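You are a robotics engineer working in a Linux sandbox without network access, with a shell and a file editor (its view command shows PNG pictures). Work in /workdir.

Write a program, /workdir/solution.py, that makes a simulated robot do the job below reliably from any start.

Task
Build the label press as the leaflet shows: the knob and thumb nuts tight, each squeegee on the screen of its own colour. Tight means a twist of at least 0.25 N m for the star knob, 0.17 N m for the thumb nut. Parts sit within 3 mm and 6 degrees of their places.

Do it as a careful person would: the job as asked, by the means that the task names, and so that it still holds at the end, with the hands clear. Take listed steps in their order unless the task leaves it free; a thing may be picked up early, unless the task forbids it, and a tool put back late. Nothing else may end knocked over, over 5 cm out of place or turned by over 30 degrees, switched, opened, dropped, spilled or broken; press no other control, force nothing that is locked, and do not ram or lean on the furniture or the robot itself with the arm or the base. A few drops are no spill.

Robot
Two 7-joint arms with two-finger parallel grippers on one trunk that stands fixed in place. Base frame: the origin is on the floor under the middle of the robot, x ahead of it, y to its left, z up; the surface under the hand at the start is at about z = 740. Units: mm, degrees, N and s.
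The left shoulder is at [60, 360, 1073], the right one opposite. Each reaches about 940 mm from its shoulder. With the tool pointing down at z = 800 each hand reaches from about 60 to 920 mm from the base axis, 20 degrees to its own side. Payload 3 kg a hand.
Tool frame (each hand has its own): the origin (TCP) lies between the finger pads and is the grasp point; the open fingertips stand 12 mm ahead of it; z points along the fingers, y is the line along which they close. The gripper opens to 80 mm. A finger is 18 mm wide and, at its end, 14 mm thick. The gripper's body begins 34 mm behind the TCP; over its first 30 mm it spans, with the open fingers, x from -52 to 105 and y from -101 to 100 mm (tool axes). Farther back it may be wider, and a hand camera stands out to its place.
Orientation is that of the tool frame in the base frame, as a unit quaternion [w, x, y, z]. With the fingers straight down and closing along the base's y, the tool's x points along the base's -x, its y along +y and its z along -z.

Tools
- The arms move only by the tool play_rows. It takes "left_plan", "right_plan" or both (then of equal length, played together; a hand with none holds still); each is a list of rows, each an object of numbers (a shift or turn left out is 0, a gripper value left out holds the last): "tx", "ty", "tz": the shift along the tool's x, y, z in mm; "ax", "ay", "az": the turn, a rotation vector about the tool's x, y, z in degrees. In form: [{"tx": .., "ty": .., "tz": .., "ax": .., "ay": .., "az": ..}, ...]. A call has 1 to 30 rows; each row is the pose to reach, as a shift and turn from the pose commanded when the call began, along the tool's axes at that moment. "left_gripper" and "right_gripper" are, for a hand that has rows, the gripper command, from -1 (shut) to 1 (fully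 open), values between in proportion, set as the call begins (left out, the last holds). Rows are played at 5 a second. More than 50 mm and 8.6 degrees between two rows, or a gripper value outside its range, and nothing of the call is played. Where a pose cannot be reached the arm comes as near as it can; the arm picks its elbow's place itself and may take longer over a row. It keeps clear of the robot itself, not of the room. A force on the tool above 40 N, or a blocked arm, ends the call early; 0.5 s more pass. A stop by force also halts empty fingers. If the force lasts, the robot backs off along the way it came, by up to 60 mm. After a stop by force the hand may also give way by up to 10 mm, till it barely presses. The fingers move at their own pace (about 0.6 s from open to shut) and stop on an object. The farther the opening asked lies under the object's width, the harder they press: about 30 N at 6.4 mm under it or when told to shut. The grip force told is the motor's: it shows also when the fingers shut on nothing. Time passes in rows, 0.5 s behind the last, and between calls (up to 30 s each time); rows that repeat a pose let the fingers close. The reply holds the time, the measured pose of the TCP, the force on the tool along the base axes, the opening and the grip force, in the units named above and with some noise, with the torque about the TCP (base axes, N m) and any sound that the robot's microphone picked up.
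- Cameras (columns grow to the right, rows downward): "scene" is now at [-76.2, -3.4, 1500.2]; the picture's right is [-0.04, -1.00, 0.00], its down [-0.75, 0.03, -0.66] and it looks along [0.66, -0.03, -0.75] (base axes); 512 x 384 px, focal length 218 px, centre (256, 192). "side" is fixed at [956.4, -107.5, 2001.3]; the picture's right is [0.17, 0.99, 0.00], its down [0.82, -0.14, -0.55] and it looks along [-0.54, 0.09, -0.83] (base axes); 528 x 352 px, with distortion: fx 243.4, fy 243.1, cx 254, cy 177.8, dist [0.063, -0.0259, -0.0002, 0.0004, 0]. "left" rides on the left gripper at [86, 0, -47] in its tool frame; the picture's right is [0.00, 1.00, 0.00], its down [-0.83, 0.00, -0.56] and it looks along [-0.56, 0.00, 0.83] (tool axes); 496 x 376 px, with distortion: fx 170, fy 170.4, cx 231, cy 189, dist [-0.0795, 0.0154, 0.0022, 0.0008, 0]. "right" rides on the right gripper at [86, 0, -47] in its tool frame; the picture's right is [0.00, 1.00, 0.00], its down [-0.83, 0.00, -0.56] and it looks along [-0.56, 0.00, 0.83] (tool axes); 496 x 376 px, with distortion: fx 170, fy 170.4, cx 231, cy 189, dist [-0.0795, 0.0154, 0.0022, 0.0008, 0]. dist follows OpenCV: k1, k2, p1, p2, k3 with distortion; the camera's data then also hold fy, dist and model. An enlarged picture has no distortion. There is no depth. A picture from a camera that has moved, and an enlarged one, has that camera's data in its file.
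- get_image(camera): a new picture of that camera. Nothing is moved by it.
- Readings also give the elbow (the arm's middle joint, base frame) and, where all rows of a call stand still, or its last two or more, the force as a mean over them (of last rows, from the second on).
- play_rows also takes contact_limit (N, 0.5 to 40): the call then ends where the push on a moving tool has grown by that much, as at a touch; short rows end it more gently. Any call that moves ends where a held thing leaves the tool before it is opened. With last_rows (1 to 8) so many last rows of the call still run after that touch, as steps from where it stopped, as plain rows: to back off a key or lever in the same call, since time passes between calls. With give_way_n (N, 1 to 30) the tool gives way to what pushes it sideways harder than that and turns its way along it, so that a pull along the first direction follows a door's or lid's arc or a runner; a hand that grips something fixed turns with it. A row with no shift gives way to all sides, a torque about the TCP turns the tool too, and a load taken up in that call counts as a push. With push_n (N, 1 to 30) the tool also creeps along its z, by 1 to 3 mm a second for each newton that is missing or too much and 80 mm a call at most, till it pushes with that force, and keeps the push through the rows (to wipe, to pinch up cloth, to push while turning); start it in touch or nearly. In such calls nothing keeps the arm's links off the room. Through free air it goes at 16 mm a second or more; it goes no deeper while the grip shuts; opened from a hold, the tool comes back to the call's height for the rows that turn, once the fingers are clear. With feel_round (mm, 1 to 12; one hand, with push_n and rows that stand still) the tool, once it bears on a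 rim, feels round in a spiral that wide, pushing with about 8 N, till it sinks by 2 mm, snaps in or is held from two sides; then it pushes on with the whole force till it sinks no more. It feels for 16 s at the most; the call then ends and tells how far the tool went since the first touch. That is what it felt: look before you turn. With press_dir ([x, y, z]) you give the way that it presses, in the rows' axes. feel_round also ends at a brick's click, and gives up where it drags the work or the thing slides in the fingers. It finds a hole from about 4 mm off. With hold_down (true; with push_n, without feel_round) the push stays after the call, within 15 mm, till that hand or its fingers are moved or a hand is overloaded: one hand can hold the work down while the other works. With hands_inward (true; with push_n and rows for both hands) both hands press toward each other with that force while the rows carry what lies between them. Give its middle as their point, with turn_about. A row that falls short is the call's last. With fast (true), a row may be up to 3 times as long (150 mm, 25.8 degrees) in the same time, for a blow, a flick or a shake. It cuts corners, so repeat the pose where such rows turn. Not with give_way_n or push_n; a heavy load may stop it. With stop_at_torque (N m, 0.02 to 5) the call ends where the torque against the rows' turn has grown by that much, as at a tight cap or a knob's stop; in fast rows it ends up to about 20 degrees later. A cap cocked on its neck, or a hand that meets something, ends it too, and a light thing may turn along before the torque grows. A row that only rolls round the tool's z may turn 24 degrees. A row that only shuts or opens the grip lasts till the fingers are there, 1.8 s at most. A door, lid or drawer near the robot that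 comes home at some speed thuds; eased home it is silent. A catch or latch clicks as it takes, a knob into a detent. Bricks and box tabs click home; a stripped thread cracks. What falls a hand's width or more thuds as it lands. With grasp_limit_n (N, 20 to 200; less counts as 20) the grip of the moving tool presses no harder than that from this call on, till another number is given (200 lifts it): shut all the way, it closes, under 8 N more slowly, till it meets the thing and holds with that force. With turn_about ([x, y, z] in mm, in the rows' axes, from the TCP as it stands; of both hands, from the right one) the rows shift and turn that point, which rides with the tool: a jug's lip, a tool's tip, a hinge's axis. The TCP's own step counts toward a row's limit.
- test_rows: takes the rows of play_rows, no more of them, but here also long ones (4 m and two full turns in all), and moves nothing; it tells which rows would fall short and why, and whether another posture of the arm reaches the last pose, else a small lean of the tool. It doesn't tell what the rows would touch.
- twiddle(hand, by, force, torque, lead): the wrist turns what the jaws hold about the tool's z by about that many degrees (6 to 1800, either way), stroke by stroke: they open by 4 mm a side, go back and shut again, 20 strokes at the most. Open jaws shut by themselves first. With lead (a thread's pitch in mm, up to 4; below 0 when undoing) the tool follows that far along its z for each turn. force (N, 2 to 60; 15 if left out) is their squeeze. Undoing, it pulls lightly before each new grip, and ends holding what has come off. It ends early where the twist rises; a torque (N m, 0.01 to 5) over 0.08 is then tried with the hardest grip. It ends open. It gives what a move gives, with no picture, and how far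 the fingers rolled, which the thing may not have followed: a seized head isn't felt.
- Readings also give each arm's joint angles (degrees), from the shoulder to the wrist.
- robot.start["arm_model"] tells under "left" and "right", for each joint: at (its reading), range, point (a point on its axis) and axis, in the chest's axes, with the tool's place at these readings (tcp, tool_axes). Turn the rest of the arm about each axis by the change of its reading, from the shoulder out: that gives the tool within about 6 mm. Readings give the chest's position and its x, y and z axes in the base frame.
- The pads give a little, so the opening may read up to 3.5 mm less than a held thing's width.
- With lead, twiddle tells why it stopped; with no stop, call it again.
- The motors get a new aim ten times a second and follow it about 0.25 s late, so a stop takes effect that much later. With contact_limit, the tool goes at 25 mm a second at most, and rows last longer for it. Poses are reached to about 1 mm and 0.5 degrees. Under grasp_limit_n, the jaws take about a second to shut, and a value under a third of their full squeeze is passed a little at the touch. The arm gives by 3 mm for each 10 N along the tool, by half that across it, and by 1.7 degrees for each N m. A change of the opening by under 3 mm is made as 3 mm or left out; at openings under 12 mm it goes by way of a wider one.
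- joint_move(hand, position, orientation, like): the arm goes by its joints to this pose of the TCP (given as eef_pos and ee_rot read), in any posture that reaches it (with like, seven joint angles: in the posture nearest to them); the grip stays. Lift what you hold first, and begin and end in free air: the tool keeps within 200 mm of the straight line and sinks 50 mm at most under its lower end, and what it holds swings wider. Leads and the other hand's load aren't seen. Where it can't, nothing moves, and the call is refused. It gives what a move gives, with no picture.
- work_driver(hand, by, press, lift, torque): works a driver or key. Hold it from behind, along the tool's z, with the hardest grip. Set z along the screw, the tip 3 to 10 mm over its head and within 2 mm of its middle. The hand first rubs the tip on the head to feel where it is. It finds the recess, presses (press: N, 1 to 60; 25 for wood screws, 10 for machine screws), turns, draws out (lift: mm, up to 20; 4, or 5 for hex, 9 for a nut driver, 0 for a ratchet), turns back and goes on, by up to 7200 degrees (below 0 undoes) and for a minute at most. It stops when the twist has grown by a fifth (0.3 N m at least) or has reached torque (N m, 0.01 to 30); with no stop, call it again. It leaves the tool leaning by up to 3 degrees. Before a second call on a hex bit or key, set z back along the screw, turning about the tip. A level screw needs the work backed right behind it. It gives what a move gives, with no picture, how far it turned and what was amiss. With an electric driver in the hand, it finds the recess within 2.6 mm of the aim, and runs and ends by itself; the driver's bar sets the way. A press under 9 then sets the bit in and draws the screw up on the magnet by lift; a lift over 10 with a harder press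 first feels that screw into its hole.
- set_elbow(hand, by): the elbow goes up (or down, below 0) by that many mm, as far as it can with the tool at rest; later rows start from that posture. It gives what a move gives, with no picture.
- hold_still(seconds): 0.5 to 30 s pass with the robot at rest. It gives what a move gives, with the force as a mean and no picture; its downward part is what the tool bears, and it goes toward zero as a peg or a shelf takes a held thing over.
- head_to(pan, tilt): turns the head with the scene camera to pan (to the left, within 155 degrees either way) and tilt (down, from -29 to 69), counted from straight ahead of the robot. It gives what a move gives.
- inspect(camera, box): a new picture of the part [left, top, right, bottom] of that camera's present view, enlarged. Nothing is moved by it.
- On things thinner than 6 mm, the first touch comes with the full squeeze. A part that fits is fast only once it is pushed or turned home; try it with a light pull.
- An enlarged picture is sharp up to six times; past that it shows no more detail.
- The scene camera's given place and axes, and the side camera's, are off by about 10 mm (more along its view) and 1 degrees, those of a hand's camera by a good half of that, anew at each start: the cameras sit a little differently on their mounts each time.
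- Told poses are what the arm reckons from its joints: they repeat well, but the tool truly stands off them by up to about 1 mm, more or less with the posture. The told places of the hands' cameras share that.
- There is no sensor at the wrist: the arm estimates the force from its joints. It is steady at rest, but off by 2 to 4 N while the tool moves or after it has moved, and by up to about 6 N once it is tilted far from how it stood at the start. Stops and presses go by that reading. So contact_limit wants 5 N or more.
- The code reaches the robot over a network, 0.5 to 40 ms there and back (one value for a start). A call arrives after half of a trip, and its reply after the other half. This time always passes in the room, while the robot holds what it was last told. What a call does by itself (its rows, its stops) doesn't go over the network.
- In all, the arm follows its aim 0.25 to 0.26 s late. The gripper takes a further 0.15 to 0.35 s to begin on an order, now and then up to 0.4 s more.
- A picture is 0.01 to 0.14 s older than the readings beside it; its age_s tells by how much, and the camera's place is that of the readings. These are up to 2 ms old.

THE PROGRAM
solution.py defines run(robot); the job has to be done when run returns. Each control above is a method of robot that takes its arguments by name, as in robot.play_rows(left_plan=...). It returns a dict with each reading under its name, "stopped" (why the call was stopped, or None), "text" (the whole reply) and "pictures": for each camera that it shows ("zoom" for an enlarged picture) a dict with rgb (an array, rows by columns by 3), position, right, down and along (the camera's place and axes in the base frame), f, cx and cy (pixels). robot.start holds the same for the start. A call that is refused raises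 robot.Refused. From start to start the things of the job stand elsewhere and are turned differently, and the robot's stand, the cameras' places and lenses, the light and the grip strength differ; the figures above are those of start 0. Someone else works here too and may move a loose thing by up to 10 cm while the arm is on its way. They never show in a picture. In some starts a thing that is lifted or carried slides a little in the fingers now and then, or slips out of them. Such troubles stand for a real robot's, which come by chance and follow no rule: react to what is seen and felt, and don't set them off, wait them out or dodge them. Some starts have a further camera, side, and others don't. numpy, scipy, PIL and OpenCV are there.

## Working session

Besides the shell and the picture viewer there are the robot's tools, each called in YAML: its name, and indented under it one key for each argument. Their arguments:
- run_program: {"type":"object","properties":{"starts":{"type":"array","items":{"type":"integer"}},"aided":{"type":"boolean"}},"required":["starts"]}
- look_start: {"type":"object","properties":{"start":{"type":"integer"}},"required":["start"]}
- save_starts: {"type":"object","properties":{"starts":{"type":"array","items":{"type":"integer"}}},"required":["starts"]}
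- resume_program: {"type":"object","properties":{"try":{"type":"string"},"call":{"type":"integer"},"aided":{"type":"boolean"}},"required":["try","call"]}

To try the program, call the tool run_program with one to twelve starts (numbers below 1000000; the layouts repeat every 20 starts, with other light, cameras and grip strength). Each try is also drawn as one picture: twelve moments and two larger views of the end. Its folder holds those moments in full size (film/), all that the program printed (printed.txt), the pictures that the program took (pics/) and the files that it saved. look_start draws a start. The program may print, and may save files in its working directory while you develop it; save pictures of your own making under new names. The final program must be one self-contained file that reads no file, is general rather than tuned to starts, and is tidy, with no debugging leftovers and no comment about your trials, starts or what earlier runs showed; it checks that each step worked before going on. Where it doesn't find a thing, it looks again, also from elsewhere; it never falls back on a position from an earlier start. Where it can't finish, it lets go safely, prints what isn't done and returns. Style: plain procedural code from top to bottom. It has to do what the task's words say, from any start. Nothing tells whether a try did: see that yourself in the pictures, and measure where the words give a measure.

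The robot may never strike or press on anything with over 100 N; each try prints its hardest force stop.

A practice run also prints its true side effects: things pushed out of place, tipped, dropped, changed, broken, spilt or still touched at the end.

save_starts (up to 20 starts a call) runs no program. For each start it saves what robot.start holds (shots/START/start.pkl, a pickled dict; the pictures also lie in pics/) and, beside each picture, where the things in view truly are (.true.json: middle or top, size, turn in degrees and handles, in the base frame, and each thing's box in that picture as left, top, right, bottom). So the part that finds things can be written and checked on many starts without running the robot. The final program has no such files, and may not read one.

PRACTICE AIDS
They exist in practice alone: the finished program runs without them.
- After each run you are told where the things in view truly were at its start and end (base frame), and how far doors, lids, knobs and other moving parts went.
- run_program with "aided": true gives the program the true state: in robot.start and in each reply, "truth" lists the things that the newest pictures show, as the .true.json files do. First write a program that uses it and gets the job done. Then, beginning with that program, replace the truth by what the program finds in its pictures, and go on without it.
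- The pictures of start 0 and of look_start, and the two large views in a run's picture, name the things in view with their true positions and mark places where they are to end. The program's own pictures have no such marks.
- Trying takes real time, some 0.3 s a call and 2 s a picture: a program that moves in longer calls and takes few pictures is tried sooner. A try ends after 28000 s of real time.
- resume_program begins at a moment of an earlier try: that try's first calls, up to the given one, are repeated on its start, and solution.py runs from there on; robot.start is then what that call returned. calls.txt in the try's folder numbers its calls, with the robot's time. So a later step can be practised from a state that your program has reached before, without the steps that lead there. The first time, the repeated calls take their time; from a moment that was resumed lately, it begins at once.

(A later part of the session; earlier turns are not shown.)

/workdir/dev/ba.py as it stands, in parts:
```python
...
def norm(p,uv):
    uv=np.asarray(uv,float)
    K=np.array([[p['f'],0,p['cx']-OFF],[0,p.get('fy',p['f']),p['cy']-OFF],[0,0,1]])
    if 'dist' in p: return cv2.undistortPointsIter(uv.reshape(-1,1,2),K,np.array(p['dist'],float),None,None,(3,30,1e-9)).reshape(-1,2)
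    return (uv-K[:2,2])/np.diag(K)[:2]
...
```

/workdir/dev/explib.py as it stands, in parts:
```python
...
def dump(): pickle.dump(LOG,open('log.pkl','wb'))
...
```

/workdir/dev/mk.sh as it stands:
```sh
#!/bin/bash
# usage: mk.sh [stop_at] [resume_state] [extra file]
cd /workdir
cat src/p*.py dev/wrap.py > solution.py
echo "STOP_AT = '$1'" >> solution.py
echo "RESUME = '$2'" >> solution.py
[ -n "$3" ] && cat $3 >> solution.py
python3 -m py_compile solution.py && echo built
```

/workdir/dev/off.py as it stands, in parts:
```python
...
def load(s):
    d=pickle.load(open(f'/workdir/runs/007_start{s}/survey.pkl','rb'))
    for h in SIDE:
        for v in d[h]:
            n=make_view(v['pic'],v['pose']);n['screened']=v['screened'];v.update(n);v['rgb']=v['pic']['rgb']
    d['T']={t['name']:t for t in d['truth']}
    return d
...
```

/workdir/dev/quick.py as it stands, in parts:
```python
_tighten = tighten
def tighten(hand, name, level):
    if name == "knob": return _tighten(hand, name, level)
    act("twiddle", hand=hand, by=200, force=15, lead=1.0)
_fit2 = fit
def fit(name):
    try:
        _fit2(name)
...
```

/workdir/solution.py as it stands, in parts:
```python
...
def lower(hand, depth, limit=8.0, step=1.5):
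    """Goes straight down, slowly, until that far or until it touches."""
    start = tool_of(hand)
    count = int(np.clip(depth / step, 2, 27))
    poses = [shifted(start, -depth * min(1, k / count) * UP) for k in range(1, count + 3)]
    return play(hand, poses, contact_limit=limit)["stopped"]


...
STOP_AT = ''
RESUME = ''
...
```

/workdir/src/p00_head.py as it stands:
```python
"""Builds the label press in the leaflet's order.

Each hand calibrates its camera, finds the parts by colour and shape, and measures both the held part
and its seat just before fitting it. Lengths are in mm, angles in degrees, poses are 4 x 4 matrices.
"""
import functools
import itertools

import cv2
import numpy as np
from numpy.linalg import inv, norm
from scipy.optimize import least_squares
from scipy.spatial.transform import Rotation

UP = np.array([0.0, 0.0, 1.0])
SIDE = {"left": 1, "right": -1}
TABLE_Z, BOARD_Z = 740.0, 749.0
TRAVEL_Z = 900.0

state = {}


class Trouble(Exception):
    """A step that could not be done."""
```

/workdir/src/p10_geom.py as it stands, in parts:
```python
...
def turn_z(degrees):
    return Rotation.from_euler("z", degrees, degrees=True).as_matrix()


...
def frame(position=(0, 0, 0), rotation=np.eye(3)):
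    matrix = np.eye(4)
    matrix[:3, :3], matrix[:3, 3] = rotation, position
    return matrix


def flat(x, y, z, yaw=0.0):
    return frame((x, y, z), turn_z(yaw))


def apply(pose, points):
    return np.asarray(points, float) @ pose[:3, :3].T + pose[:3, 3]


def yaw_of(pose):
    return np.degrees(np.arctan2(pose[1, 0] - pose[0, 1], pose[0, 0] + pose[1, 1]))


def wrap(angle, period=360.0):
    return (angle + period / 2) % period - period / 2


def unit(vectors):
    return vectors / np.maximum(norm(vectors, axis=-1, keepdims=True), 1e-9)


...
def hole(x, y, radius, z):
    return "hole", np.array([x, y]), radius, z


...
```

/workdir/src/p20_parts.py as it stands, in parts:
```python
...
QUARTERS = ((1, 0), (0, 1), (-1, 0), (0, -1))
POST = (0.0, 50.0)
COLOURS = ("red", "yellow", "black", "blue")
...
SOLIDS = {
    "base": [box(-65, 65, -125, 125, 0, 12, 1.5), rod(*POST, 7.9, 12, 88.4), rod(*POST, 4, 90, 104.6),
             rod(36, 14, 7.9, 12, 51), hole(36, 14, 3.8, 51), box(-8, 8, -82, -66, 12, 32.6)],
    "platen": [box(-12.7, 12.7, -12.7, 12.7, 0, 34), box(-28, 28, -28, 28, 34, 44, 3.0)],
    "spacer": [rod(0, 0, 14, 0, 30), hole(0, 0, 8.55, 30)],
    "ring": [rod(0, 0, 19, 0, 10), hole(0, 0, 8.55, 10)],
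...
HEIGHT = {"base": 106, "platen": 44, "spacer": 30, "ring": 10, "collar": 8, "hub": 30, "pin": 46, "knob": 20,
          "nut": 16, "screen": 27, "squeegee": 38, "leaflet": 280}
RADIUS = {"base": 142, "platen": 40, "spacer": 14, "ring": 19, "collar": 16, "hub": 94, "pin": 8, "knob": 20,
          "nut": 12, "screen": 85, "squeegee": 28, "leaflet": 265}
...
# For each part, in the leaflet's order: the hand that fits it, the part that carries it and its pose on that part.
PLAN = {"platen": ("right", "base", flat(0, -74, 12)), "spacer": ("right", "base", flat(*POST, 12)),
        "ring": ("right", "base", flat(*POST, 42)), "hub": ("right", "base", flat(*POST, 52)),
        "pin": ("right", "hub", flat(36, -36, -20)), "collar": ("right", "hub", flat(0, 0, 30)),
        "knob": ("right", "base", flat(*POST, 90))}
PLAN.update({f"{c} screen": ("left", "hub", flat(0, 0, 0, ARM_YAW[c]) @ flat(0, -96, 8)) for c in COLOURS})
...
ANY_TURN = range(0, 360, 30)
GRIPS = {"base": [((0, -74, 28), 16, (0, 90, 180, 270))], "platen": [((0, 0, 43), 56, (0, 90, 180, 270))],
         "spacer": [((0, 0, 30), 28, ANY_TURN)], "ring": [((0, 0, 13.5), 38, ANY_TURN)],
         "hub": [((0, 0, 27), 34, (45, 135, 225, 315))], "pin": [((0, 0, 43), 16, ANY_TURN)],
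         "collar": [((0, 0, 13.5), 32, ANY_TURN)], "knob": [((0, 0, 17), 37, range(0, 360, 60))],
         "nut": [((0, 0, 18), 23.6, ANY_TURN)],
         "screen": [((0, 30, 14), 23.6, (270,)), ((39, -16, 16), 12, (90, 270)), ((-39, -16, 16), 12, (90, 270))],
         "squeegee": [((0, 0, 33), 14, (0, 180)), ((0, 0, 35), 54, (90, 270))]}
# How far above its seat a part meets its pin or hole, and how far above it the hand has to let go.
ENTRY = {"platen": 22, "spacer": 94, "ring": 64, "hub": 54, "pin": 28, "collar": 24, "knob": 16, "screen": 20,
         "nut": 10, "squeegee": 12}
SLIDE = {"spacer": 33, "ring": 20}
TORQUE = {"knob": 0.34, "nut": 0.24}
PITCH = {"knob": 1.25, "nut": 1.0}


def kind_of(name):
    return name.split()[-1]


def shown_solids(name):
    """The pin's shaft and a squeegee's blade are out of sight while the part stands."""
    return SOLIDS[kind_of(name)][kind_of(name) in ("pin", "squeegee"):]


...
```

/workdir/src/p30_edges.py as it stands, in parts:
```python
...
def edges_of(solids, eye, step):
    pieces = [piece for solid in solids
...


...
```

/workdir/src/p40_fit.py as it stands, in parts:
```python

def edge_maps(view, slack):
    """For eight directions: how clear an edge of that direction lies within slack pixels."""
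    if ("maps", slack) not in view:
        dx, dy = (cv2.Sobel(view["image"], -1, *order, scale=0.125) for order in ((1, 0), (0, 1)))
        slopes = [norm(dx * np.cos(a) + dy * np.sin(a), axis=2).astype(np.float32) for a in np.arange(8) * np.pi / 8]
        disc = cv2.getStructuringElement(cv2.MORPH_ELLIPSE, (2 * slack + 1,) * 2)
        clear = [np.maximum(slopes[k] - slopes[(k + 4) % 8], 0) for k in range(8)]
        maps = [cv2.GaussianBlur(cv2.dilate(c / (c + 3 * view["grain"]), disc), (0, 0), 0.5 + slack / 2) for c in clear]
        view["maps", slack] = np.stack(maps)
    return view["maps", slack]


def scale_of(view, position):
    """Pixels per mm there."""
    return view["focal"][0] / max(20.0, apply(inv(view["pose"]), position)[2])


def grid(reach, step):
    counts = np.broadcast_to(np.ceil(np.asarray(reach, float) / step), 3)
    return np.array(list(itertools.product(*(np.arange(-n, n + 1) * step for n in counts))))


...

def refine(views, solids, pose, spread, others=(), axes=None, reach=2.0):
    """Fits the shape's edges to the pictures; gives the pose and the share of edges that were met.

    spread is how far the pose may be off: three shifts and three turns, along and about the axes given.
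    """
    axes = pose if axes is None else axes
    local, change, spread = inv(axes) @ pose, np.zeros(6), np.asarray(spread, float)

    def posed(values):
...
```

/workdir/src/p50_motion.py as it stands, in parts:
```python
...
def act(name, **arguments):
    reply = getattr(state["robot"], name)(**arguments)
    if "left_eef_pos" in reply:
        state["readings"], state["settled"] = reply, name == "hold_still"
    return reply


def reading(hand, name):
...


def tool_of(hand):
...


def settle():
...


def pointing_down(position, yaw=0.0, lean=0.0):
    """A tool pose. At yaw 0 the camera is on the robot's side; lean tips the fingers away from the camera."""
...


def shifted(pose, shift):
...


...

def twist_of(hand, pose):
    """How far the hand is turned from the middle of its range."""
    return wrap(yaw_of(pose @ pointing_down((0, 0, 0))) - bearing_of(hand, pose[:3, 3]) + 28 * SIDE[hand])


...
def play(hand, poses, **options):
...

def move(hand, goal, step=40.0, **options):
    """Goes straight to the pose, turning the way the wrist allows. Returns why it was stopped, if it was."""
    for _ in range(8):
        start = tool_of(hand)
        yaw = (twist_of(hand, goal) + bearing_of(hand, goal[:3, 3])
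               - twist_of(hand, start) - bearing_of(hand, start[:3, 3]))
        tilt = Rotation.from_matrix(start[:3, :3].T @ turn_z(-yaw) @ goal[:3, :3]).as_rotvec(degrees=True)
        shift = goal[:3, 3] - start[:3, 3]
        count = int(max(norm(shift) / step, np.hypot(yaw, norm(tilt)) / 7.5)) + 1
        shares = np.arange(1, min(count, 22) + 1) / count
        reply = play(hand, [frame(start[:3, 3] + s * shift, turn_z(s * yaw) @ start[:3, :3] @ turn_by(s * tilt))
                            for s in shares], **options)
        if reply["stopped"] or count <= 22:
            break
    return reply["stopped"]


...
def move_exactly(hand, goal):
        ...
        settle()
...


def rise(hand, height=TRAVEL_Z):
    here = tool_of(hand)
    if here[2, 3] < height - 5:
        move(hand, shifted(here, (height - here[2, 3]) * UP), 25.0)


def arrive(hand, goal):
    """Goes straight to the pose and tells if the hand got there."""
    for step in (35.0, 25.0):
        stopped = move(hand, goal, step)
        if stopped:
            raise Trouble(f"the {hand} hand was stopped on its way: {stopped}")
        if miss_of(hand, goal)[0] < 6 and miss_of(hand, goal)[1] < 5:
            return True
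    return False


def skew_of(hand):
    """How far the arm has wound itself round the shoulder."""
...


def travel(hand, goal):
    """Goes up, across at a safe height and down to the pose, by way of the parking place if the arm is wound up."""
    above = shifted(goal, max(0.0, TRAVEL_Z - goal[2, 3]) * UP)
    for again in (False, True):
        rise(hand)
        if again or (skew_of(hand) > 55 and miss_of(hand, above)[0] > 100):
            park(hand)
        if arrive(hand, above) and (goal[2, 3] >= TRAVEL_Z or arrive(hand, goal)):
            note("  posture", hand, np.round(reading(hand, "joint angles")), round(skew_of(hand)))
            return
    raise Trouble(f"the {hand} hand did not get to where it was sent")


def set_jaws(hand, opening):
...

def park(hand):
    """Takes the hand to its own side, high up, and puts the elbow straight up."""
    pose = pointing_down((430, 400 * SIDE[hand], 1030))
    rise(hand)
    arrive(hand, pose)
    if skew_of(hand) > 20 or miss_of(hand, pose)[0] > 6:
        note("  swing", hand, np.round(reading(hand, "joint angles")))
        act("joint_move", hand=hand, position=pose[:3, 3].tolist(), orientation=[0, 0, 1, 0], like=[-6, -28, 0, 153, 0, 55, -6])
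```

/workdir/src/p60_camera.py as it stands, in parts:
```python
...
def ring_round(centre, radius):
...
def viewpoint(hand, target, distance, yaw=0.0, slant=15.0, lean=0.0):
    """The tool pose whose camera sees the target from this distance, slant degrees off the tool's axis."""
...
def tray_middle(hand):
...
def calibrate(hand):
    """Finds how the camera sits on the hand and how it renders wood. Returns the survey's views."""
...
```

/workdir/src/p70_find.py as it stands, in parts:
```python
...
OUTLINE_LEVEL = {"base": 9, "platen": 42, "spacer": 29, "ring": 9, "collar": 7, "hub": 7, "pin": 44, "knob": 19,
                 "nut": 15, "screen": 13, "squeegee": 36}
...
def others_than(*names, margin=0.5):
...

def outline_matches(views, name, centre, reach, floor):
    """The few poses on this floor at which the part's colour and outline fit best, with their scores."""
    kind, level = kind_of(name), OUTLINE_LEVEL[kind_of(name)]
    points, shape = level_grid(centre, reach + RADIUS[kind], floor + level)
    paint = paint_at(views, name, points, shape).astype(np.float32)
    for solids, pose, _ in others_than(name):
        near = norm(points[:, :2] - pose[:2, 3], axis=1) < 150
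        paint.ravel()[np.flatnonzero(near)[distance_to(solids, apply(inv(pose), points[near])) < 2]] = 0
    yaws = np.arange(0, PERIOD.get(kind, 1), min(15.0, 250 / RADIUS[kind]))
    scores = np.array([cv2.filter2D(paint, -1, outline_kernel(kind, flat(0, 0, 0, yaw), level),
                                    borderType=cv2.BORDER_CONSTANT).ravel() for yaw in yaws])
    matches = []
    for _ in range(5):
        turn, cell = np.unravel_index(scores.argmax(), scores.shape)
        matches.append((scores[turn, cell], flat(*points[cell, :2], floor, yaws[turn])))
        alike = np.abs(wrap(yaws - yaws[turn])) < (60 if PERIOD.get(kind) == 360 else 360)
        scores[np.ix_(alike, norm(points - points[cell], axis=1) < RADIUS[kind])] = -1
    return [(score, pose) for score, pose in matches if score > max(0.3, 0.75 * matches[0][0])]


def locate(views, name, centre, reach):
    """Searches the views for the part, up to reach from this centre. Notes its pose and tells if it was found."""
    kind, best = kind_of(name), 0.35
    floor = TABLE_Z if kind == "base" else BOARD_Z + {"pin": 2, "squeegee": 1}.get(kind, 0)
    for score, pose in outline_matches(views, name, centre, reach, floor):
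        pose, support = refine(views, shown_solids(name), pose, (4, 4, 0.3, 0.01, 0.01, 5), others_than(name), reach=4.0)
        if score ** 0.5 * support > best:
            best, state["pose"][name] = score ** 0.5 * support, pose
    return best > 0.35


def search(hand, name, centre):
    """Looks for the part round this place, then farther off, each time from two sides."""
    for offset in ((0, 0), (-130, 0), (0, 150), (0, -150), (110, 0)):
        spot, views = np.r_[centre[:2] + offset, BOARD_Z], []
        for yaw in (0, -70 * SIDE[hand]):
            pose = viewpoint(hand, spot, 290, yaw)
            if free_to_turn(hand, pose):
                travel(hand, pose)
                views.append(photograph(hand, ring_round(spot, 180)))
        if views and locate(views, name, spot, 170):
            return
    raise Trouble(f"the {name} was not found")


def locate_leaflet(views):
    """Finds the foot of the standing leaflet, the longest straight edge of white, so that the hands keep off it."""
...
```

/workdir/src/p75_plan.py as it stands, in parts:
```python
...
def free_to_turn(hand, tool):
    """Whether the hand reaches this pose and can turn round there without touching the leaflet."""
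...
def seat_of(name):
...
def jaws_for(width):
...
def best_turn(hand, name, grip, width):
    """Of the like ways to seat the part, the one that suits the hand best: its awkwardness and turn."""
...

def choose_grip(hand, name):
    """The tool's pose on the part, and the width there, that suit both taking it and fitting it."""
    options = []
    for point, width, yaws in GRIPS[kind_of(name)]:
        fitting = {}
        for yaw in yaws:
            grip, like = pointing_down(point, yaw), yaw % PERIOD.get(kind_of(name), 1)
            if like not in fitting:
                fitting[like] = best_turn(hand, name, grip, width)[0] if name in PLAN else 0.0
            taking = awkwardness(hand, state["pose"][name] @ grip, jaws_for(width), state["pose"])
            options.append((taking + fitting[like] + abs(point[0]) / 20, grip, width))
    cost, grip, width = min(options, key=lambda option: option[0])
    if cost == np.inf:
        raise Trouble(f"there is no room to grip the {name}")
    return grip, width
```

```bash
cd /workdir; cp -r src dev/src_018; python3 - <<'E'
import re
def sub(p,a,b,n=1):
    s=open(p).read(); assert a in s,(p,a); open(p,'w').write(s.replace(a,b,n))
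sub('src/p00_head.py','TRAVEL_Z = 900.0','TRAVEL_Z = 910.0')
p='src/p20_parts.py'
sub(p,'POST = (0.0, 50.0)','POST, PEG = (0.0, 50.0), (0.0, -74.0)')
sub(p,'''PLAN = {"platen": ("right", "base", flat(0, -74, 12)), "spacer": ("right", "base", flat(*POST, 12)),
        "ring": ("right", "base", flat(*POST, 42)), "hub": ("right", "base", flat(*POST, 52)),''','''PLAN = {"platen": ("right", "base", flat(*PEG, 12.7)), "spacer": ("right", "base", flat(*POST, 12.7)),
        "ring": ("right", "base", flat(*POST, 42.7)), "hub": ("right", "base", flat(*POST, 52.7)),''')
sub(p,'flat(*POST, 90))}','flat(*POST, 90.5))}')
sub(p,'''GRIPS = {"base": [((0, -74, 28), 16, (0, 90, 180, 270))], "platen": [((0, 0, 43), 56, (0, 90, 180, 270))],''','''GRIPS = {"platen": [((0, 0, 40), 56, (0, 90, 180, 270))],''')
sub(p,'''"knob": [((0, 0, 17), 37, range(0, 360, 60))],
         "nut": [((0, 0, 18), 23.6, ANY_TURN)],''','''"knob": [((0, 0, 15), 37, range(0, 360, 60))],
         "nut": [((0, 0, 14.5), 23.6, ANY_TURN), ((0, 0, 18), 23.6, ANY_TURN)],''')
sub(p,'''# How far above its seat a part meets its pin or hole, and how far above it the hand has to let go.
''','''BASE_GRIPS = [((*PEG, 28), 16, (0, 180)), ((*POST, 78), 16, (90, 270))]
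# How far above its seat a part meets its pin or hole.
''')
sub(p,'''SLIDE = {"spacer": 33, "ring": 20}
TORQUE = {"knob": 0.34, "nut": 0.24}
PITCH = {"knob": 1.25, "nut": 1.0}
''','''# How far above its seat the hand lets a part slide down the post, because the post's top is at the palm.
SLIDE = {"spacer": 33, "ring": 20}
# How far above its seat a part may stop once it is on its pins or at the start of its thread.
ENGAGED = {"platen": 11, "spacer": 37, "ring": 24, "hub": 11, "pin": 11, "collar": 2, "knob": 10.5, "screen": 7,
           "nut": 7.7, "squeegee": 3}
# For each threaded part: the pitch, the twist to stop at (N m) and the lowest grip over its seat.
THREAD = {"knob": (1.25, 0.34, 15.0), "nut": (1.0, 0.24, 17.5)}
''')
p='src/p40_fit.py'
s=open(p).read()
s=s[:s.index('def edge_maps')]+s[s.index('def scale_of'):s.index('def grid(')]+s[s.index('def refine('):]
open(p,'w').write(s)
p='src/p50_motion.py'
sub(p,'''    reply = getattr(state["robot"], name)(**arguments)
''','''    try:
        reply = getattr(state["robot"], name)(**arguments)
    except state["robot"].Refused as refusal:
        raise Trouble(f"{name} was refused: {refusal}") from refusal
''')
sub(p,'''def move(hand, goal, step=40.0, **options):
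    """Goes straight to the pose, turning the way the wrist allows. Returns why it was stopped, if it was."""''','''def move(hand, goal, step):
    """Goes straight to the pose, turning the way the wrist allows."""''')
sub(p,'''                            for s in shares], **options)
        if reply["stopped"] or count <= 22:
            break
    return reply["stopped"]
''','''                            for s in shares])
        if reply["stopped"]:
            raise Trouble(f"the {hand} hand was {reply['stopped']}")
        if count <= 22:
            break
''')
sub(p,'''def rise(hand, height=TRAVEL_Z):
    here = tool_of(hand)
    if here[2, 3] < height - 5:
        move(hand, shifted(here, (height - here[2, 3]) * UP), 25.0)
''','''def lower(hand, level, step):
    """Goes straight down, slowly, to this level or until it touches. Tells if it got there untouched."""
    start = tool_of(hand)
    depth = start[2, 3] - level
    count = int(np.clip(depth / step, 2, 27))
    poses = [shifted(start, -depth * min(1, k / count) * UP) for k in range(1, count + 3)]
    stopped = play(hand, poses, contact_limit=8)["stopped"]
    settle()
    return not stopped


def rise(hand):
    here = tool_of(hand)
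    if here[2, 3] < TRAVEL_Z - 5:
        move(hand, shifted(here, (TRAVEL_Z - here[2, 3]) * UP), 25.0)
''')
sub(p,'''        stopped = move(hand, goal, step)
        if stopped:
            raise Trouble(f"the {hand} hand was stopped on its way: {stopped}")
''','''        move(hand, goal, step)
''')
sub(p,'''            note("  posture", hand, np.round(reading(hand, "joint angles")), round(skew_of(hand)))
''','')
sub(p,'''        note("  swing", hand, np.round(reading(hand, "joint angles")))
        act("joint_move", hand=hand, position=pose[:3, 3].tolist(), orientation=[0, 0, 1, 0], like=[-6, -28, 0, 153, 0, 55, -6])
''','''        act("joint_move", hand=hand, position=pose[:3, 3].tolist(), orientation=[0, 0, 1, 0],
            like=[-6, -28, 0, 153, 0, 55, -6])
''')
p='src/p75_plan.py'
sub(p,'def choose_grip(hand, name):','def choose_grip(hand, name, grips):')
sub(p,'    for point, width, yaws in GRIPS[kind_of(name)]:','    for rank, (point, width, yaws) in enumerate(grips):')
sub(p,'options.append((taking + fitting[like] + abs(point[0]) / 20, grip, width))','options.append((taking + fitting[like] + 2 * (rank > 0), grip, width))')
E
cat > src/p80_handle.py <<'E'


# ---------------------------------------------------------------- measuring, taking and fitting

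def outline_of(name, pose, border=6.0):
    """Points round the posed part that a picture of it should take in."""
    points = edges_of(SOLIDS[kind_of(name)], np.array([1.0, 1.0, 1e4]), 12.0)[0]
    points = np.vstack([points, points * (1, 1, 0)])
    return apply(pose, points + border * unit(points - points.mean(0)))


def look_down(hand, target, yaw, points):
    """A picture from above the target, with the hand turned to this yaw."""
    for slant in (6, 15, 25, 35, 45):
        pose = viewpoint(hand, target, (TRAVEL_Z + 47 - target[2]) / np.cos(np.radians(slant)), yaw, slant)
        pose[2, 3] = TRAVEL_Z
        if free_to_turn(hand, pose):
            break
    travel(hand, pose)
    return photograph(hand, points)


def measure(views, name, reach=3.0):
    """Measures the part where it is thought to be, and tells if it is there."""
    spread = (reach, reach, 0.3 if len(views) == 1 else 1.0, 0.05, 0.05, reach)
    pose, support = refine(views, shown_solids(name), state["pose"][name], spread, others_than(name), reach=reach)
    if support > 0.45:
        set_pose(name, pose)
    return support > 0.45


def look_at_jaws(hand, points):
    """A picture in which the held part counts as a thing to measure, not as a thing in the way."""
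    view = photograph(hand, points)
    return dict(view, screened=view["screened"][:1])


def height_over_seat(hand, name):
    """Looks how far above its seat the part is. Gives its pose too, or an endless height if it isn't there."""
    seat, knob = seat_of(name), name == "knob"
    view = look_at_jaws(hand, outline_of(name, seat, 12))
    trials = [refine([view], SOLIDS[kind_of(name)], seat @ flat(0, 0, z, yaw), (0.6, 0.6, 2, 2, 2, 6 if knob else 2),
                     others_than(name)) for z in (0, 3.5, 7, 10.5) for yaw in ((0, 20, 40) if knob else (0,))]
    pose, support = max(trials, key=lambda trial: trial[1])
    return pose[2, 3] - seat[2, 3] if support > 0.55 else np.inf, pose


def reach_for(hand, name, grip):
    """Takes the open jaws down round the part, checking from two sides where it is. Tells if that worked."""
    pose = state["pose"][name]
    above = look_down(hand, apply(pose, grip[:3, 3] * (1, 1, 0.5)), heading_of(pose @ grip), outline_of(name, pose, 12))
    if not measure([above], name):
        return False
    hover = (HEIGHT[kind_of(name)] - grip[2, 3] + 22) * UP
    travel(hand, shifted(state["pose"][name] @ grip, hover))
    close = photograph(hand, outline_of(name, state["pose"][name]))
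    if not (measure([close], name, 2.0) and measure([above, close], name, 1.5)):
        return False
    move_exactly(hand, shifted(state["pose"][name] @ grip, hover))
    return lower(hand, (state["pose"][name] @ grip)[2, 3], 3.0)


def shut_on(hand, name, width):
    """Shuts the jaws and notes where the part lies in them. Tells if they hold it as meant."""
    if abs(set_jaws(hand, 0) - width + 1) > 4:
        return False
    view = photograph(hand, outline_of(name, state["pose"][name]))
    pose, support = refine([view], shown_solids(name), state["pose"][name], (0.3, 2, 0.3, 0.1, 0.1, 3),
                           others_than(name), view["tool"])
    state["in hand"] = inv(view["tool"]) @ pose
    return support > 0.4


def grip_part(hand, name, grips):
    for _ in range(4):
        grip, state["width"] = choose_grip(hand, name, grips)
        set_jaws(hand, jaws_for(state["width"]))
        if reach_for(hand, name, grip) and shut_on(hand, name, state["width"]):
            return
        let_go(hand)
        search(hand, name, state["pose"][name][:3, 3])
    raise Trouble(f"the {name} could not be gripped")


def holding(hand):
    return bool(state["held"]) and reading(hand, "gripper_width") > state["width"] - 5


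def lift(hand, name):
    state.update(held=name, taken_at=tool_of(hand))
    del state["pose"][name]
    move(hand, shifted(tool_of(hand), 30 * UP), 8.0)
    rise(hand)


def let_go(hand):
    set_jaws(hand, jaws_for(state["width"]))
    state["held"] = None
    move(hand, shifted(tool_of(hand), 25 * UP), 6.0)
    rise(hand)


def line_up(hand, name):
    """Brings the held part just over its seat. Returns the tool's level with the part seated."""
    kind, carrier = kind_of(name), PLAN[name][1]
    turn = best_turn(hand, name, inv(state["in hand"]), state["width"])[1]

    def seated():
        return seat_of(name) @ turn @ inv(state["in hand"])

    entry = apply(seat_of(name), (0, 46 * (kind == "screen"), 0.7 * ENTRY[kind]))
    above = look_down(hand, entry, heading_of(seated()), ring_round(entry, 70))
    if not (measure([above], carrier) or measure([above], carrier, 8.0)):
        search(hand, "base", state["pose"]["base"][:3, 3])
        raise Trouble(f"the {carrier} was not where it had been")
    hover = (ENTRY[kind] + 14) * UP
    travel(hand, shifted(seated(), hover))
    measure([above, photograph(hand, ring_round(entry, 50))], carrier, 1.5)
    move_exactly(hand, shifted(seated(), hover))
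    return seated()[2, 3]


def is_engaged(hand, name, level):
    """Whether the part has gone on far enough; it may have sunk in the fingers, so a high stop gets a look."""
    if not holding(hand):
        raise Trouble(f"the {name} slipped")
    limit = ENGAGED[kind_of(name)]
    return tool_of(hand)[2, 3] - level < limit or height_over_seat(hand, name)[0] < limit


def feel_for_seat(hand):
    act("play_rows", **{hand + "_plan": [{"tz": 0.0}] * 2}, push_n=8, feel_round=3,
        press_dir=(-tool_of(hand)[2, :3]).tolist())
    settle()


def insert(hand, name):
    level = line_up(hand, name)
    lower(hand, level + SLIDE.get(name, -1.5), 1.5)
    if not is_engaged(hand, name, level):
        feel_for_seat(hand)
        if not is_engaged(hand, name, level):
            raise Trouble(f"the {name} did not go on")
    state["held"], state["pose"][name] = None, seat_of(name)


def screw(hand, name, by, force, torque):
    """Turns the knob or nut onward with the wrist. Tells if the twist reached the torque."""
    stopped = act("twiddle", hand=hand, by=by, force=force, torque=torque, lead=THREAD[kind_of(name)][0])["stopped"]
    if stopped and "torque" not in stopped:
        raise Trouble(f"turning the {name}, {stopped}")
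    return bool(stopped)


def tighten(hand, name):
    """Screws the part down till the twist is reached, then gives it a harder turn with the deepest grip."""
    pitch, torque, depth = THREAD[kind_of(name)]

    def centre_jaws(spare):
        move_exactly(hand, pointing_down(apply(seat_of(name), (0, 0, depth + spare)), heading_of(tool_of(hand))))

    tight = screw(hand, name, 360, 15, torque)
    for _ in range(7):
        if not tight:
            centre_jaws(2 * pitch)
            tight = screw(hand, name, 720, 15, torque)
    if not tight:
        raise Trouble(f"the {name} does not get tight")
    for _ in range(2):
        centre_jaws(0.3)
        if screw(hand, name, 90, 60, 1.4 * torque):
            break


def is_on_thread(name):
    offset = (inv(seat_of(name)) @ state["pose"][name])[:3, 3]
    return kind_of(name) in THREAD and norm(offset[:2]) < 2.5 and offset[2] < ENGAGED[kind_of(name)]


def put_on(hand, name):
    if not state["held"]:
        grip_part(hand, name, GRIPS[kind_of(name)])
        if not is_on_thread(name):
            lift(hand, name)
    if state["held"]:
        insert(hand, name)
    if kind_of(name) in THREAD:
        tighten(hand, name)


def check_seated(hand, name, spot):
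    """Tells if the part, last known at this spot, is on its seat. If it isn't, finds out where it is."""
    seat, yaw = seat_of(name), heading_of(tool_of(hand))
    for turn in (0, 60, -60) if norm((spot - seat[:3, 3])[:2]) < 90 else ():
        if turn:
            look_down(hand, seat[:3, 3], yaw + turn, ring_round(seat[:3, 3], 50))
        height, pose = height_over_seat(hand, name)
        if height < np.inf:
            state["pose"][name] = seat if height < 2.3 else flat(*pose[:3, 3], yaw_of(pose))
            return height < 2.3
    search(hand, name, spot)
    return False


def fit(name):
    hand = PLAN[name][0]
    for _ in range(8):
        may_be_done = True
        try:
            put_on(hand, name)
        except Trouble as trouble:
            print(f"{name}: {trouble}")
            act("hold_still", seconds=2.0)
            if holding(hand):
                continue
            may_be_done = kind_of(name) not in THREAD
        spot = state["pose"].get(name, tool_of(hand))[:3, 3]
        let_go(hand)
        if check_seated(hand, name, spot) and may_be_done:
            state["fitted"].append(name)
            return
    raise Trouble(f"the {name} could not be fitted")
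E
cat > src/p90_run.py <<'E'


# ---------------------------------------------------------------- the job

def find_parts(hand):
    views = calibrate(hand)
    names = [name for name in PLAN if PLAN[name][0] == hand]
    for name in sorted(names, key=lambda name: -RADIUS[kind_of(name)]):
        if not locate(views, name, tray_middle(hand), 220, rests_of(name)[:1]):
            search(hand, name, tray_middle(hand))
    park(hand)
    return views


def slide_base(grip, goal):
    """Pulls the base's peg or post to this place; the hand turns as the trailing base will."""
    grip_part("right", "base", [grip])
    tool, pivot = tool_of("right"), apply(state["pose"]["base"], (0, -6600 / grip[0][1], 0))
    handle = apply(state["pose"]["base"], grip[0])
    before, after = (np.arctan2(*(end - pivot)[1::-1]) for end in (handle, goal))
    try:
        move("right", frame(tool[:3, 3] + (goal - handle) * (1, 1, 0), turn_z(np.degrees(after - before)) @ tool[:3, :3]), 5.0)
    except Trouble as trouble:
        print("base:", trouble)
    let_go("right")


def draw_base_near():
    """Slides the base to where both hands reach all round the press, clear of the boards."""
    search("right", "base", np.array([620.0, 0.0]))
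    yaw = yaw_of(state["pose"]["base"])
    goal = flat(585, -15, TABLE_Z, np.clip(-90, yaw - 20, yaw + 20)) @ flat(0, -POST[1], 0)
    for _ in range(6):
        astray = [grip for grip in BASE_GRIPS if norm((apply(goal, grip[0]) - apply(state["pose"]["base"], grip[0]))[:2]) > 11]
        if not astray:
            break
        slide_base(astray[0], apply(goal, astray[0][0]))
        search("right", "base", goal[:3, 3])


def prepare():
    park("left")
    locate_leaflet(find_parts("right") + find_parts("left"))
    draw_base_near()


def build():
    for name, (hand, _, _) in PLAN.items():
        other = "left" if hand == "right" else "right"
        if tool_of(other)[2, 3] < 1000:
            park(other)
        fit(name)


def clear_hands():
    """Puts a part that is still held back where it was taken, and parks both hands."""
    if state["held"]:
        hand = PLAN[state["held"]][0]
        travel(hand, shifted(state["taken_at"], 45 * UP))
        lower(hand, state["taken_at"][2, 3] - 1, 2.0)
        let_go(hand)
    for hand in SIDE:
        park(hand)


def run(robot):
    state.update(robot=robot, readings=robot.start, settled=True, mount={}, wide={}, wood={}, pose={},
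                 fitted=["base"], held=None, width=70.0)
    state["start tool"] = {hand: tool_of(hand) for hand in SIDE}
    for steps in ((prepare, build), (clear_hands,)):
        try:
            for step in steps:
                step()
        except Trouble as trouble:
            print("Stopped:", trouble)
    missing = [name for name in PLAN if name not in state["fitted"]]
    print("Not done: " + ", ".join(missing) if missing else "The label press is built.")
E
python3 - <<'E'
def sub(p,a,b,n=1):
    s=open(p).read(); assert a in s,(p,a); open(p,'w').write(s.replace(a,b,n))
p='/workdir/src/p50_motion.py'
sub(p,'''def twist_of(hand, pose):
    """How far the hand is turned from the middle of its range."""
    return wrap(yaw_of(pose @ pointing_down((0, 0, 0))) - bearing_of''','''def heading_of(tool):
    return yaw_of(tool @ pointing_down((0, 0, 0)))


def twist_of(hand, pose):
    """How far the hand is turned from the middle of its range."""
    return wrap(heading_of(pose) - bearing_of''')
p='/workdir/src/p70_find.py'
sub(p,'''def outline_matches(views, name, centre, reach, floor):
    """The few poses on this floor at which the part's colour and outline fit best, with their scores."""
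    kind, level = kind_of(name), OUTLINE_LEVEL[kind_of(name)]
''','''def moving_with(name):
    """The base and the hub take the rest of the press with them."""
    return state["fitted"] if name in ("base", "hub") and name in state["fitted"] else [name]


def set_pose(name, pose):
    change = pose @ inv(state["pose"].setdefault(name, pose))
    for part in moving_with(name):
        state["pose"][part] = change @ state["pose"][part]


def rests_of(name):
    """The levels on which the part may stand, its own first."""
    kind = kind_of(name)
    if kind in ("base", "pin", "squeegee"):
        return [{"base": TABLE_Z, "pin": BOARD_Z + 2, "squeegee": BOARD_Z + 1}[kind]]
    return [BOARD_Z, TABLE_Z, TABLE_Z + 13] + [TABLE_Z + 61] * ("hub" in state["fitted"])


def outline_matches(views, name, centre, reach, floor):
    """The few poses on this floor at which the part's colour and outline fit best, with their scores."""
    kind, level = kind_of(name), OUTLINE_LEVEL[kind_of(name)]
''')
sub(p,'    for solids, pose, _ in others_than(name):\n        near','    for solids, pose, _ in others_than(*moving_with(name)):\n        near')
sub(p,'''def locate(views, name, centre, reach):''','''def locate(views, name, centre, reach, rests):''')
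sub(p,'''    kind, best = kind_of(name), 0.35
    floor = TABLE_Z if kind == "base" else BOARD_Z + {"pin": 2, "squeegee": 1}.get(kind, 0)
    for score, pose in outline_matches(views, name, centre, reach, floor):
        pose, support = refine(views, shown_solids(name), pose, (4, 4, 0.3, 0.01, 0.01, 5), others_than(name), reach=4.0)
        if score ** 0.5 * support > best:
            best, state["pose"][name] = score ** 0.5 * support, pose
    return best > 0.35
''','''    best, others = 0.35, others_than(*moving_with(name))
    for score, pose in [match for rest in rests for match in outline_matches(views, name, centre, reach, rest)]:
        pose, support = refine(views, shown_solids(name), pose, (4, 4, 0.3, 0.01, 0.01, 5), others, reach=4.0)
        if score ** 0.5 * support > best:
            best = score ** 0.5 * support
            set_pose(name, pose)
    return best > 0.35
''')
sub(p,'locate(views, name, spot, 170):','locate(views, name, spot, 170, rests_of(name)):')
E
cat > dev/wrap.py <<'E'


# ======================= development wrapper =======================
import pickle as _pk, time as _tm, traceback as _tb, os as _os, builtins as _bi
np.set_printoptions(suppress=True, linewidth=200, precision=2)
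_log = open("log.txt", "w", buffering=1)
_D = {"calls": 0, "pics": 0, "truth": {}}
def _fmt(a):
    if isinstance(a, np.ndarray) and a.shape == (4, 4):
        return "<" + " ".join(f"{v:.2f}" for v in a[:3, 3]) + " | " + " ".join(f"{v:.2f}" for v in Rotation.from_matrix(a[:3, :3]).as_rotvec(degrees=True)) + ">"
    if isinstance(a, (float, np.floating)): return f"{a:.2f}"
    if isinstance(a, (list, tuple)) and len(a) and isinstance(a[0], float): return str(np.round(a, 2))
    return str(a)
def note(*a):
    _bi.print(f"[{_D['calls']}|{state['readings'].get('clock', 0):.0f}]", *map(_fmt, a), file=_log)
def print(*a):
    note("PRINT", *a)
    if str(a[0])[:7] in ("Stopped", "Not don", "The lab"): _bi.print(*[str(x)[:150] for x in a])
def _tail(r): return [l for l in r["text"].split("head pan")[-1].splitlines()[1:] if l.strip()]
_act = act
def act(name, **k):
    try:
        r = _act(name, **k)
    except Exception as e:
        note("REFUSED", name, e); raise
    _D["calls"] += 1
    h = k.get("hand") or ("left" if "left_plan" in k else "right")
    if name == "twiddle":
        seat = seat_of(_D["part"])[:3, 3] if _D.get("part") in PLAN else 0
        note("twiddle", k["by"], k.get("force"), k.get("torque"), _tail(r), tool_of(h)[:3, 3] - seat, round(heading_of(tool_of(h))), reading(h, "gripper_width"), reading(h, "torque")[2])
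    elif "push_n" in k: note("FEEL", _tail(r), r["stopped"], tool_of(h), reading(h, "wrist_force"))
    elif name == "joint_move": note("  swing", h)
    elif r.get("stopped"): note("  stopped", name, r["stopped"][:90], tool_of(h)[:3, 3])
    snd = [l for l in r["text"].splitlines() if "heard" in l.lower() or "sound" in l.lower()]
    if snd: note("  SOUND", snd)
    if r.get("truth"): _D["truth"] = r["truth"]
    if "zoom" in r.get("pictures", {}): _D["rgb"] = r["pictures"]["zoom"]["rgb"]
    return r
_photograph = photograph
_os.makedirs("v", exist_ok=True)
def photograph(hand, points):
    v = _photograph(hand, points)
    _D["pics"] += 1; v["id"] = _D["pics"]; v["rgb"] = _D["rgb"]; v["truth"] = _D["truth"]
    n = state.get("held") or _D.get("part") or "base"
    if n and _D["truth"]:
        c = [t for t in _D["truth"] if all(w in t["name"] for w in (["nut"] if "nut" in n else n.split()))]
        if c:
            t = min(c, key=lambda t: norm(np.array(t["centre"]) - v["tool"][:3, 3]))
            note("   true", v["id"], t["name"], t["centre"], t["yaw"], "tilt", t["tilt"], "in tool", apply(inv(v["tool"]), t["centre"]), "held" if state.get("held") else "")
    _pk.dump(dict({k: x for k, x in v.items() if k not in ("image", "rgb")}, png=cv2.imencode(".png", v["rgb"])[1], part=_D.get("part"), state={k: x for k, x in state.items() if k not in ("robot", "readings", "wide")}), open(f"v/{v['id']}.pkl", "wb"))
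    return v
_refine = refine
_fits = open("fits.pkl", "wb")
def _record(views, solids, pose, spread, others, axes, reach, p, s):
    kind = next((k for k, x in SOLIDS.items() if x[-1] is solids[-1]), "?")
    ax = pose if axes is None else axes
    note("   fit", kind, [v["id"] for v in views], f"sup {s:.2f}", "d", inv(ax) @ p @ inv(pose) @ ax, "at", p[:3, 3], round(yaw_of(p), 1), "tilt", round(np.degrees(np.arccos(min(1, p[2, 2])))))
    _pk.dump(dict(kind=kind, ids=[v["id"] for v in views], start=pose, pose=p, support=s, spread=spread, axes=axes, reach=reach, solids=solids, others=others, screened=[v["screened"] for v in views], poses=[v["pose"] for v in views]), _fits); _fits.flush()
def refine(views, solids, pose, spread, others=(), axes=None, reach=2.0):
    p, s = _refine(views, solids, pose, spread, others, axes, reach)
    a = (views, solids, pose, spread, others, axes, reach, p, s)
    if "many" in _D: _D["many"].append(a)
    else: _record(*a)
    return p, s
def _quiet(f):
    def g(*a):
        _D["many"] = []
        try: r = f(*a)
        finally: M = _D.pop("many")
        for m in sorted(M, key=lambda m: m[-1])[-(1 if f.__name__[0] == "h" else 2):]: _record(*m)
        if f.__name__[0] == "h": note("height", a[1], r[0], "sup", max(m[-1] for m in M), inv(seat_of(a[1])) @ r[1])
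        else: note("locate", a[1], r, state["pose"].get(a[1]))
        return r
    return g
height_over_seat = _quiet(height_over_seat); locate = _quiet(locate)
_is_engaged = is_engaged
def is_engaged(hand, name, level):
    note("engaged?", name, tool_of(hand)[2, 3] - level, reading(hand, "wrist_force"))
    return _is_engaged(hand, name, level)
_slide_base = slide_base
def slide_base(grip, goal):
    note("SLIDE", grip[0], (goal - apply(state["pose"]["base"], grip[0]))[:2]); _slide_base(grip, goal)
def _save(tag):
    note("== state", tag)
    _pk.dump({k: x for k, x in state.items() if k not in ("robot", "readings")}, open(f"state_{_D['calls']}.pkl", "wb"))
_fit = fit
def fit(name):
    if name in state["fitted"]: return
    _save(name)
    if name == STOP_AT: raise Trouble("dev stop")
    _D["part"] = name
    return _fit(name)
_prepare = prepare
def prepare():
    if RESUME:
        state.update(_pk.load(open(RESUME, "rb"))); _D["calls"] = int(RESUME.split("_")[-1][:-4]); state["settled"] = False
    else:
        _prepare()
_run = run
def run(robot):
    t = _tm.process_time()
    _D["seed"] = int(abs(sum(robot.start["left_eef_pos"]) * 10))
    try:
        _run(robot)
    except Exception:
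        note(_tb.format_exc()); _bi.print(_tb.format_exc()[-600:])
    note("end; cpu", _tm.process_time() - t, "pics", _D["pics"])
E
cat > dev/offset.py <<'E'
_line_up = line_up
_seen = set()
def line_up(hand, name):
    level = _line_up(hand, name)
    if _D["seed"] % 2 and name not in _seen:
        _seen.add(name)
        rng = np.random.default_rng(_D["seed"] + len(_seen)); a = rng.uniform(0, 6.28)
        d, yaw = rng.uniform(1.5, 2.5) * np.array([np.cos(a), np.sin(a), 0]), 0
        if "screen" in name and rng.random() < 0.6: d, yaw = 0 * d, rng.choice([-2.5, 2.5])
        T = tool_of(hand); note("OFFSET", name, d, yaw)
        move_exactly(hand, frame(T[:3, 3] + d, turn_z(yaw) @ T[:3, :3]))
    return level
E
dev/mk.sh "" "" dev/offset.py; grep -n "note(" src/*; cat src/p*.py | python3 -m pyflakes 2>&1 | head
```

```text
built
python3.13: No module named pyflakes
```

```bash
cd /workdir; python3 - <<'E'
def sub(p,a,b,n=1):
    s=open(p).read(); assert a in s,(p,a); open(p,'w').write(s.replace(a,b,n))
p='src/p80_handle.py'
sub(p,'''    """A picture from above the target, with the hand turned to this yaw."""
    for slant in (6, 15, 25, 35, 45):
        pose = viewpoint(hand, target, (TRAVEL_Z + 47 - target[2]) / np.cos(np.radians(slant)), yaw, slant)
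''','''    """A picture from above the target, with the hand turned to this yaw or as near to it as it can."""
    for turn, slant in itertools.product((0, 30, -30, 70, -70), (6, 15, 25, 35, 45)):
        pose = viewpoint(hand, target, (TRAVEL_Z + 47 - target[2]) / np.cos(np.radians(slant)), yaw + turn, slant)
''')
sub(p,'''    if not state["held"]:
        grip_part(hand, name, GRIPS[kind_of(name)])
        if not is_on_thread(name):
            lift(hand, name)
    if state["held"]:
        insert(hand, name)
    if kind_of(name) in THREAD:
''','''    kind = kind_of(name)
    if state["held"]:
        insert(hand, name)
    elif is_on_thread(name):
        grip_part(hand, name, GRIPS[kind][-1:])
    else:
        grip_part(hand, name, GRIPS[kind])
        lift(hand, name)
        insert(hand, name)
    if kind in THREAD:
''')
E
cat >> dev/offset.py <<'E'
_build = build
def build():
    _build()
    park("left")
    for name in ("knob", "red nut", "black nut"):
        _D["part"] = name
        try:
            state["pose"][name] = height_over_seat("right", name)[1] if 0 else state["pose"][name]
            pitch, torque, depth = THREAD[kind_of(name)]
            state["width"] = GRIPS[kind_of(name)][0][1]
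            set_jaws("right", jaws_for(state["width"]))
            break
        except Trouble as t: note("undo test", t)
E
python3 - <<'E'
s=open('/workdir/dev/offset.py').read()
s=s[:s.index('_build = build')]
s+='''_tighten = tighten
def tighten(hand, name):
    _tighten(hand, name)
    if name in ("knob", "red nut") and _D["seed"] % 3 == 0:
        note("UNDO TEST"); act("twiddle", hand=hand, by=-40, force=60, torque=0.33 if name == "knob" else 0.23, lead=-0.01)
        _tighten(hand, name)
'''
open('/workdir/dev/offset.py','w').write(s)
E
dev/mk.sh "" "" dev/offset.py
```

```text
built
```

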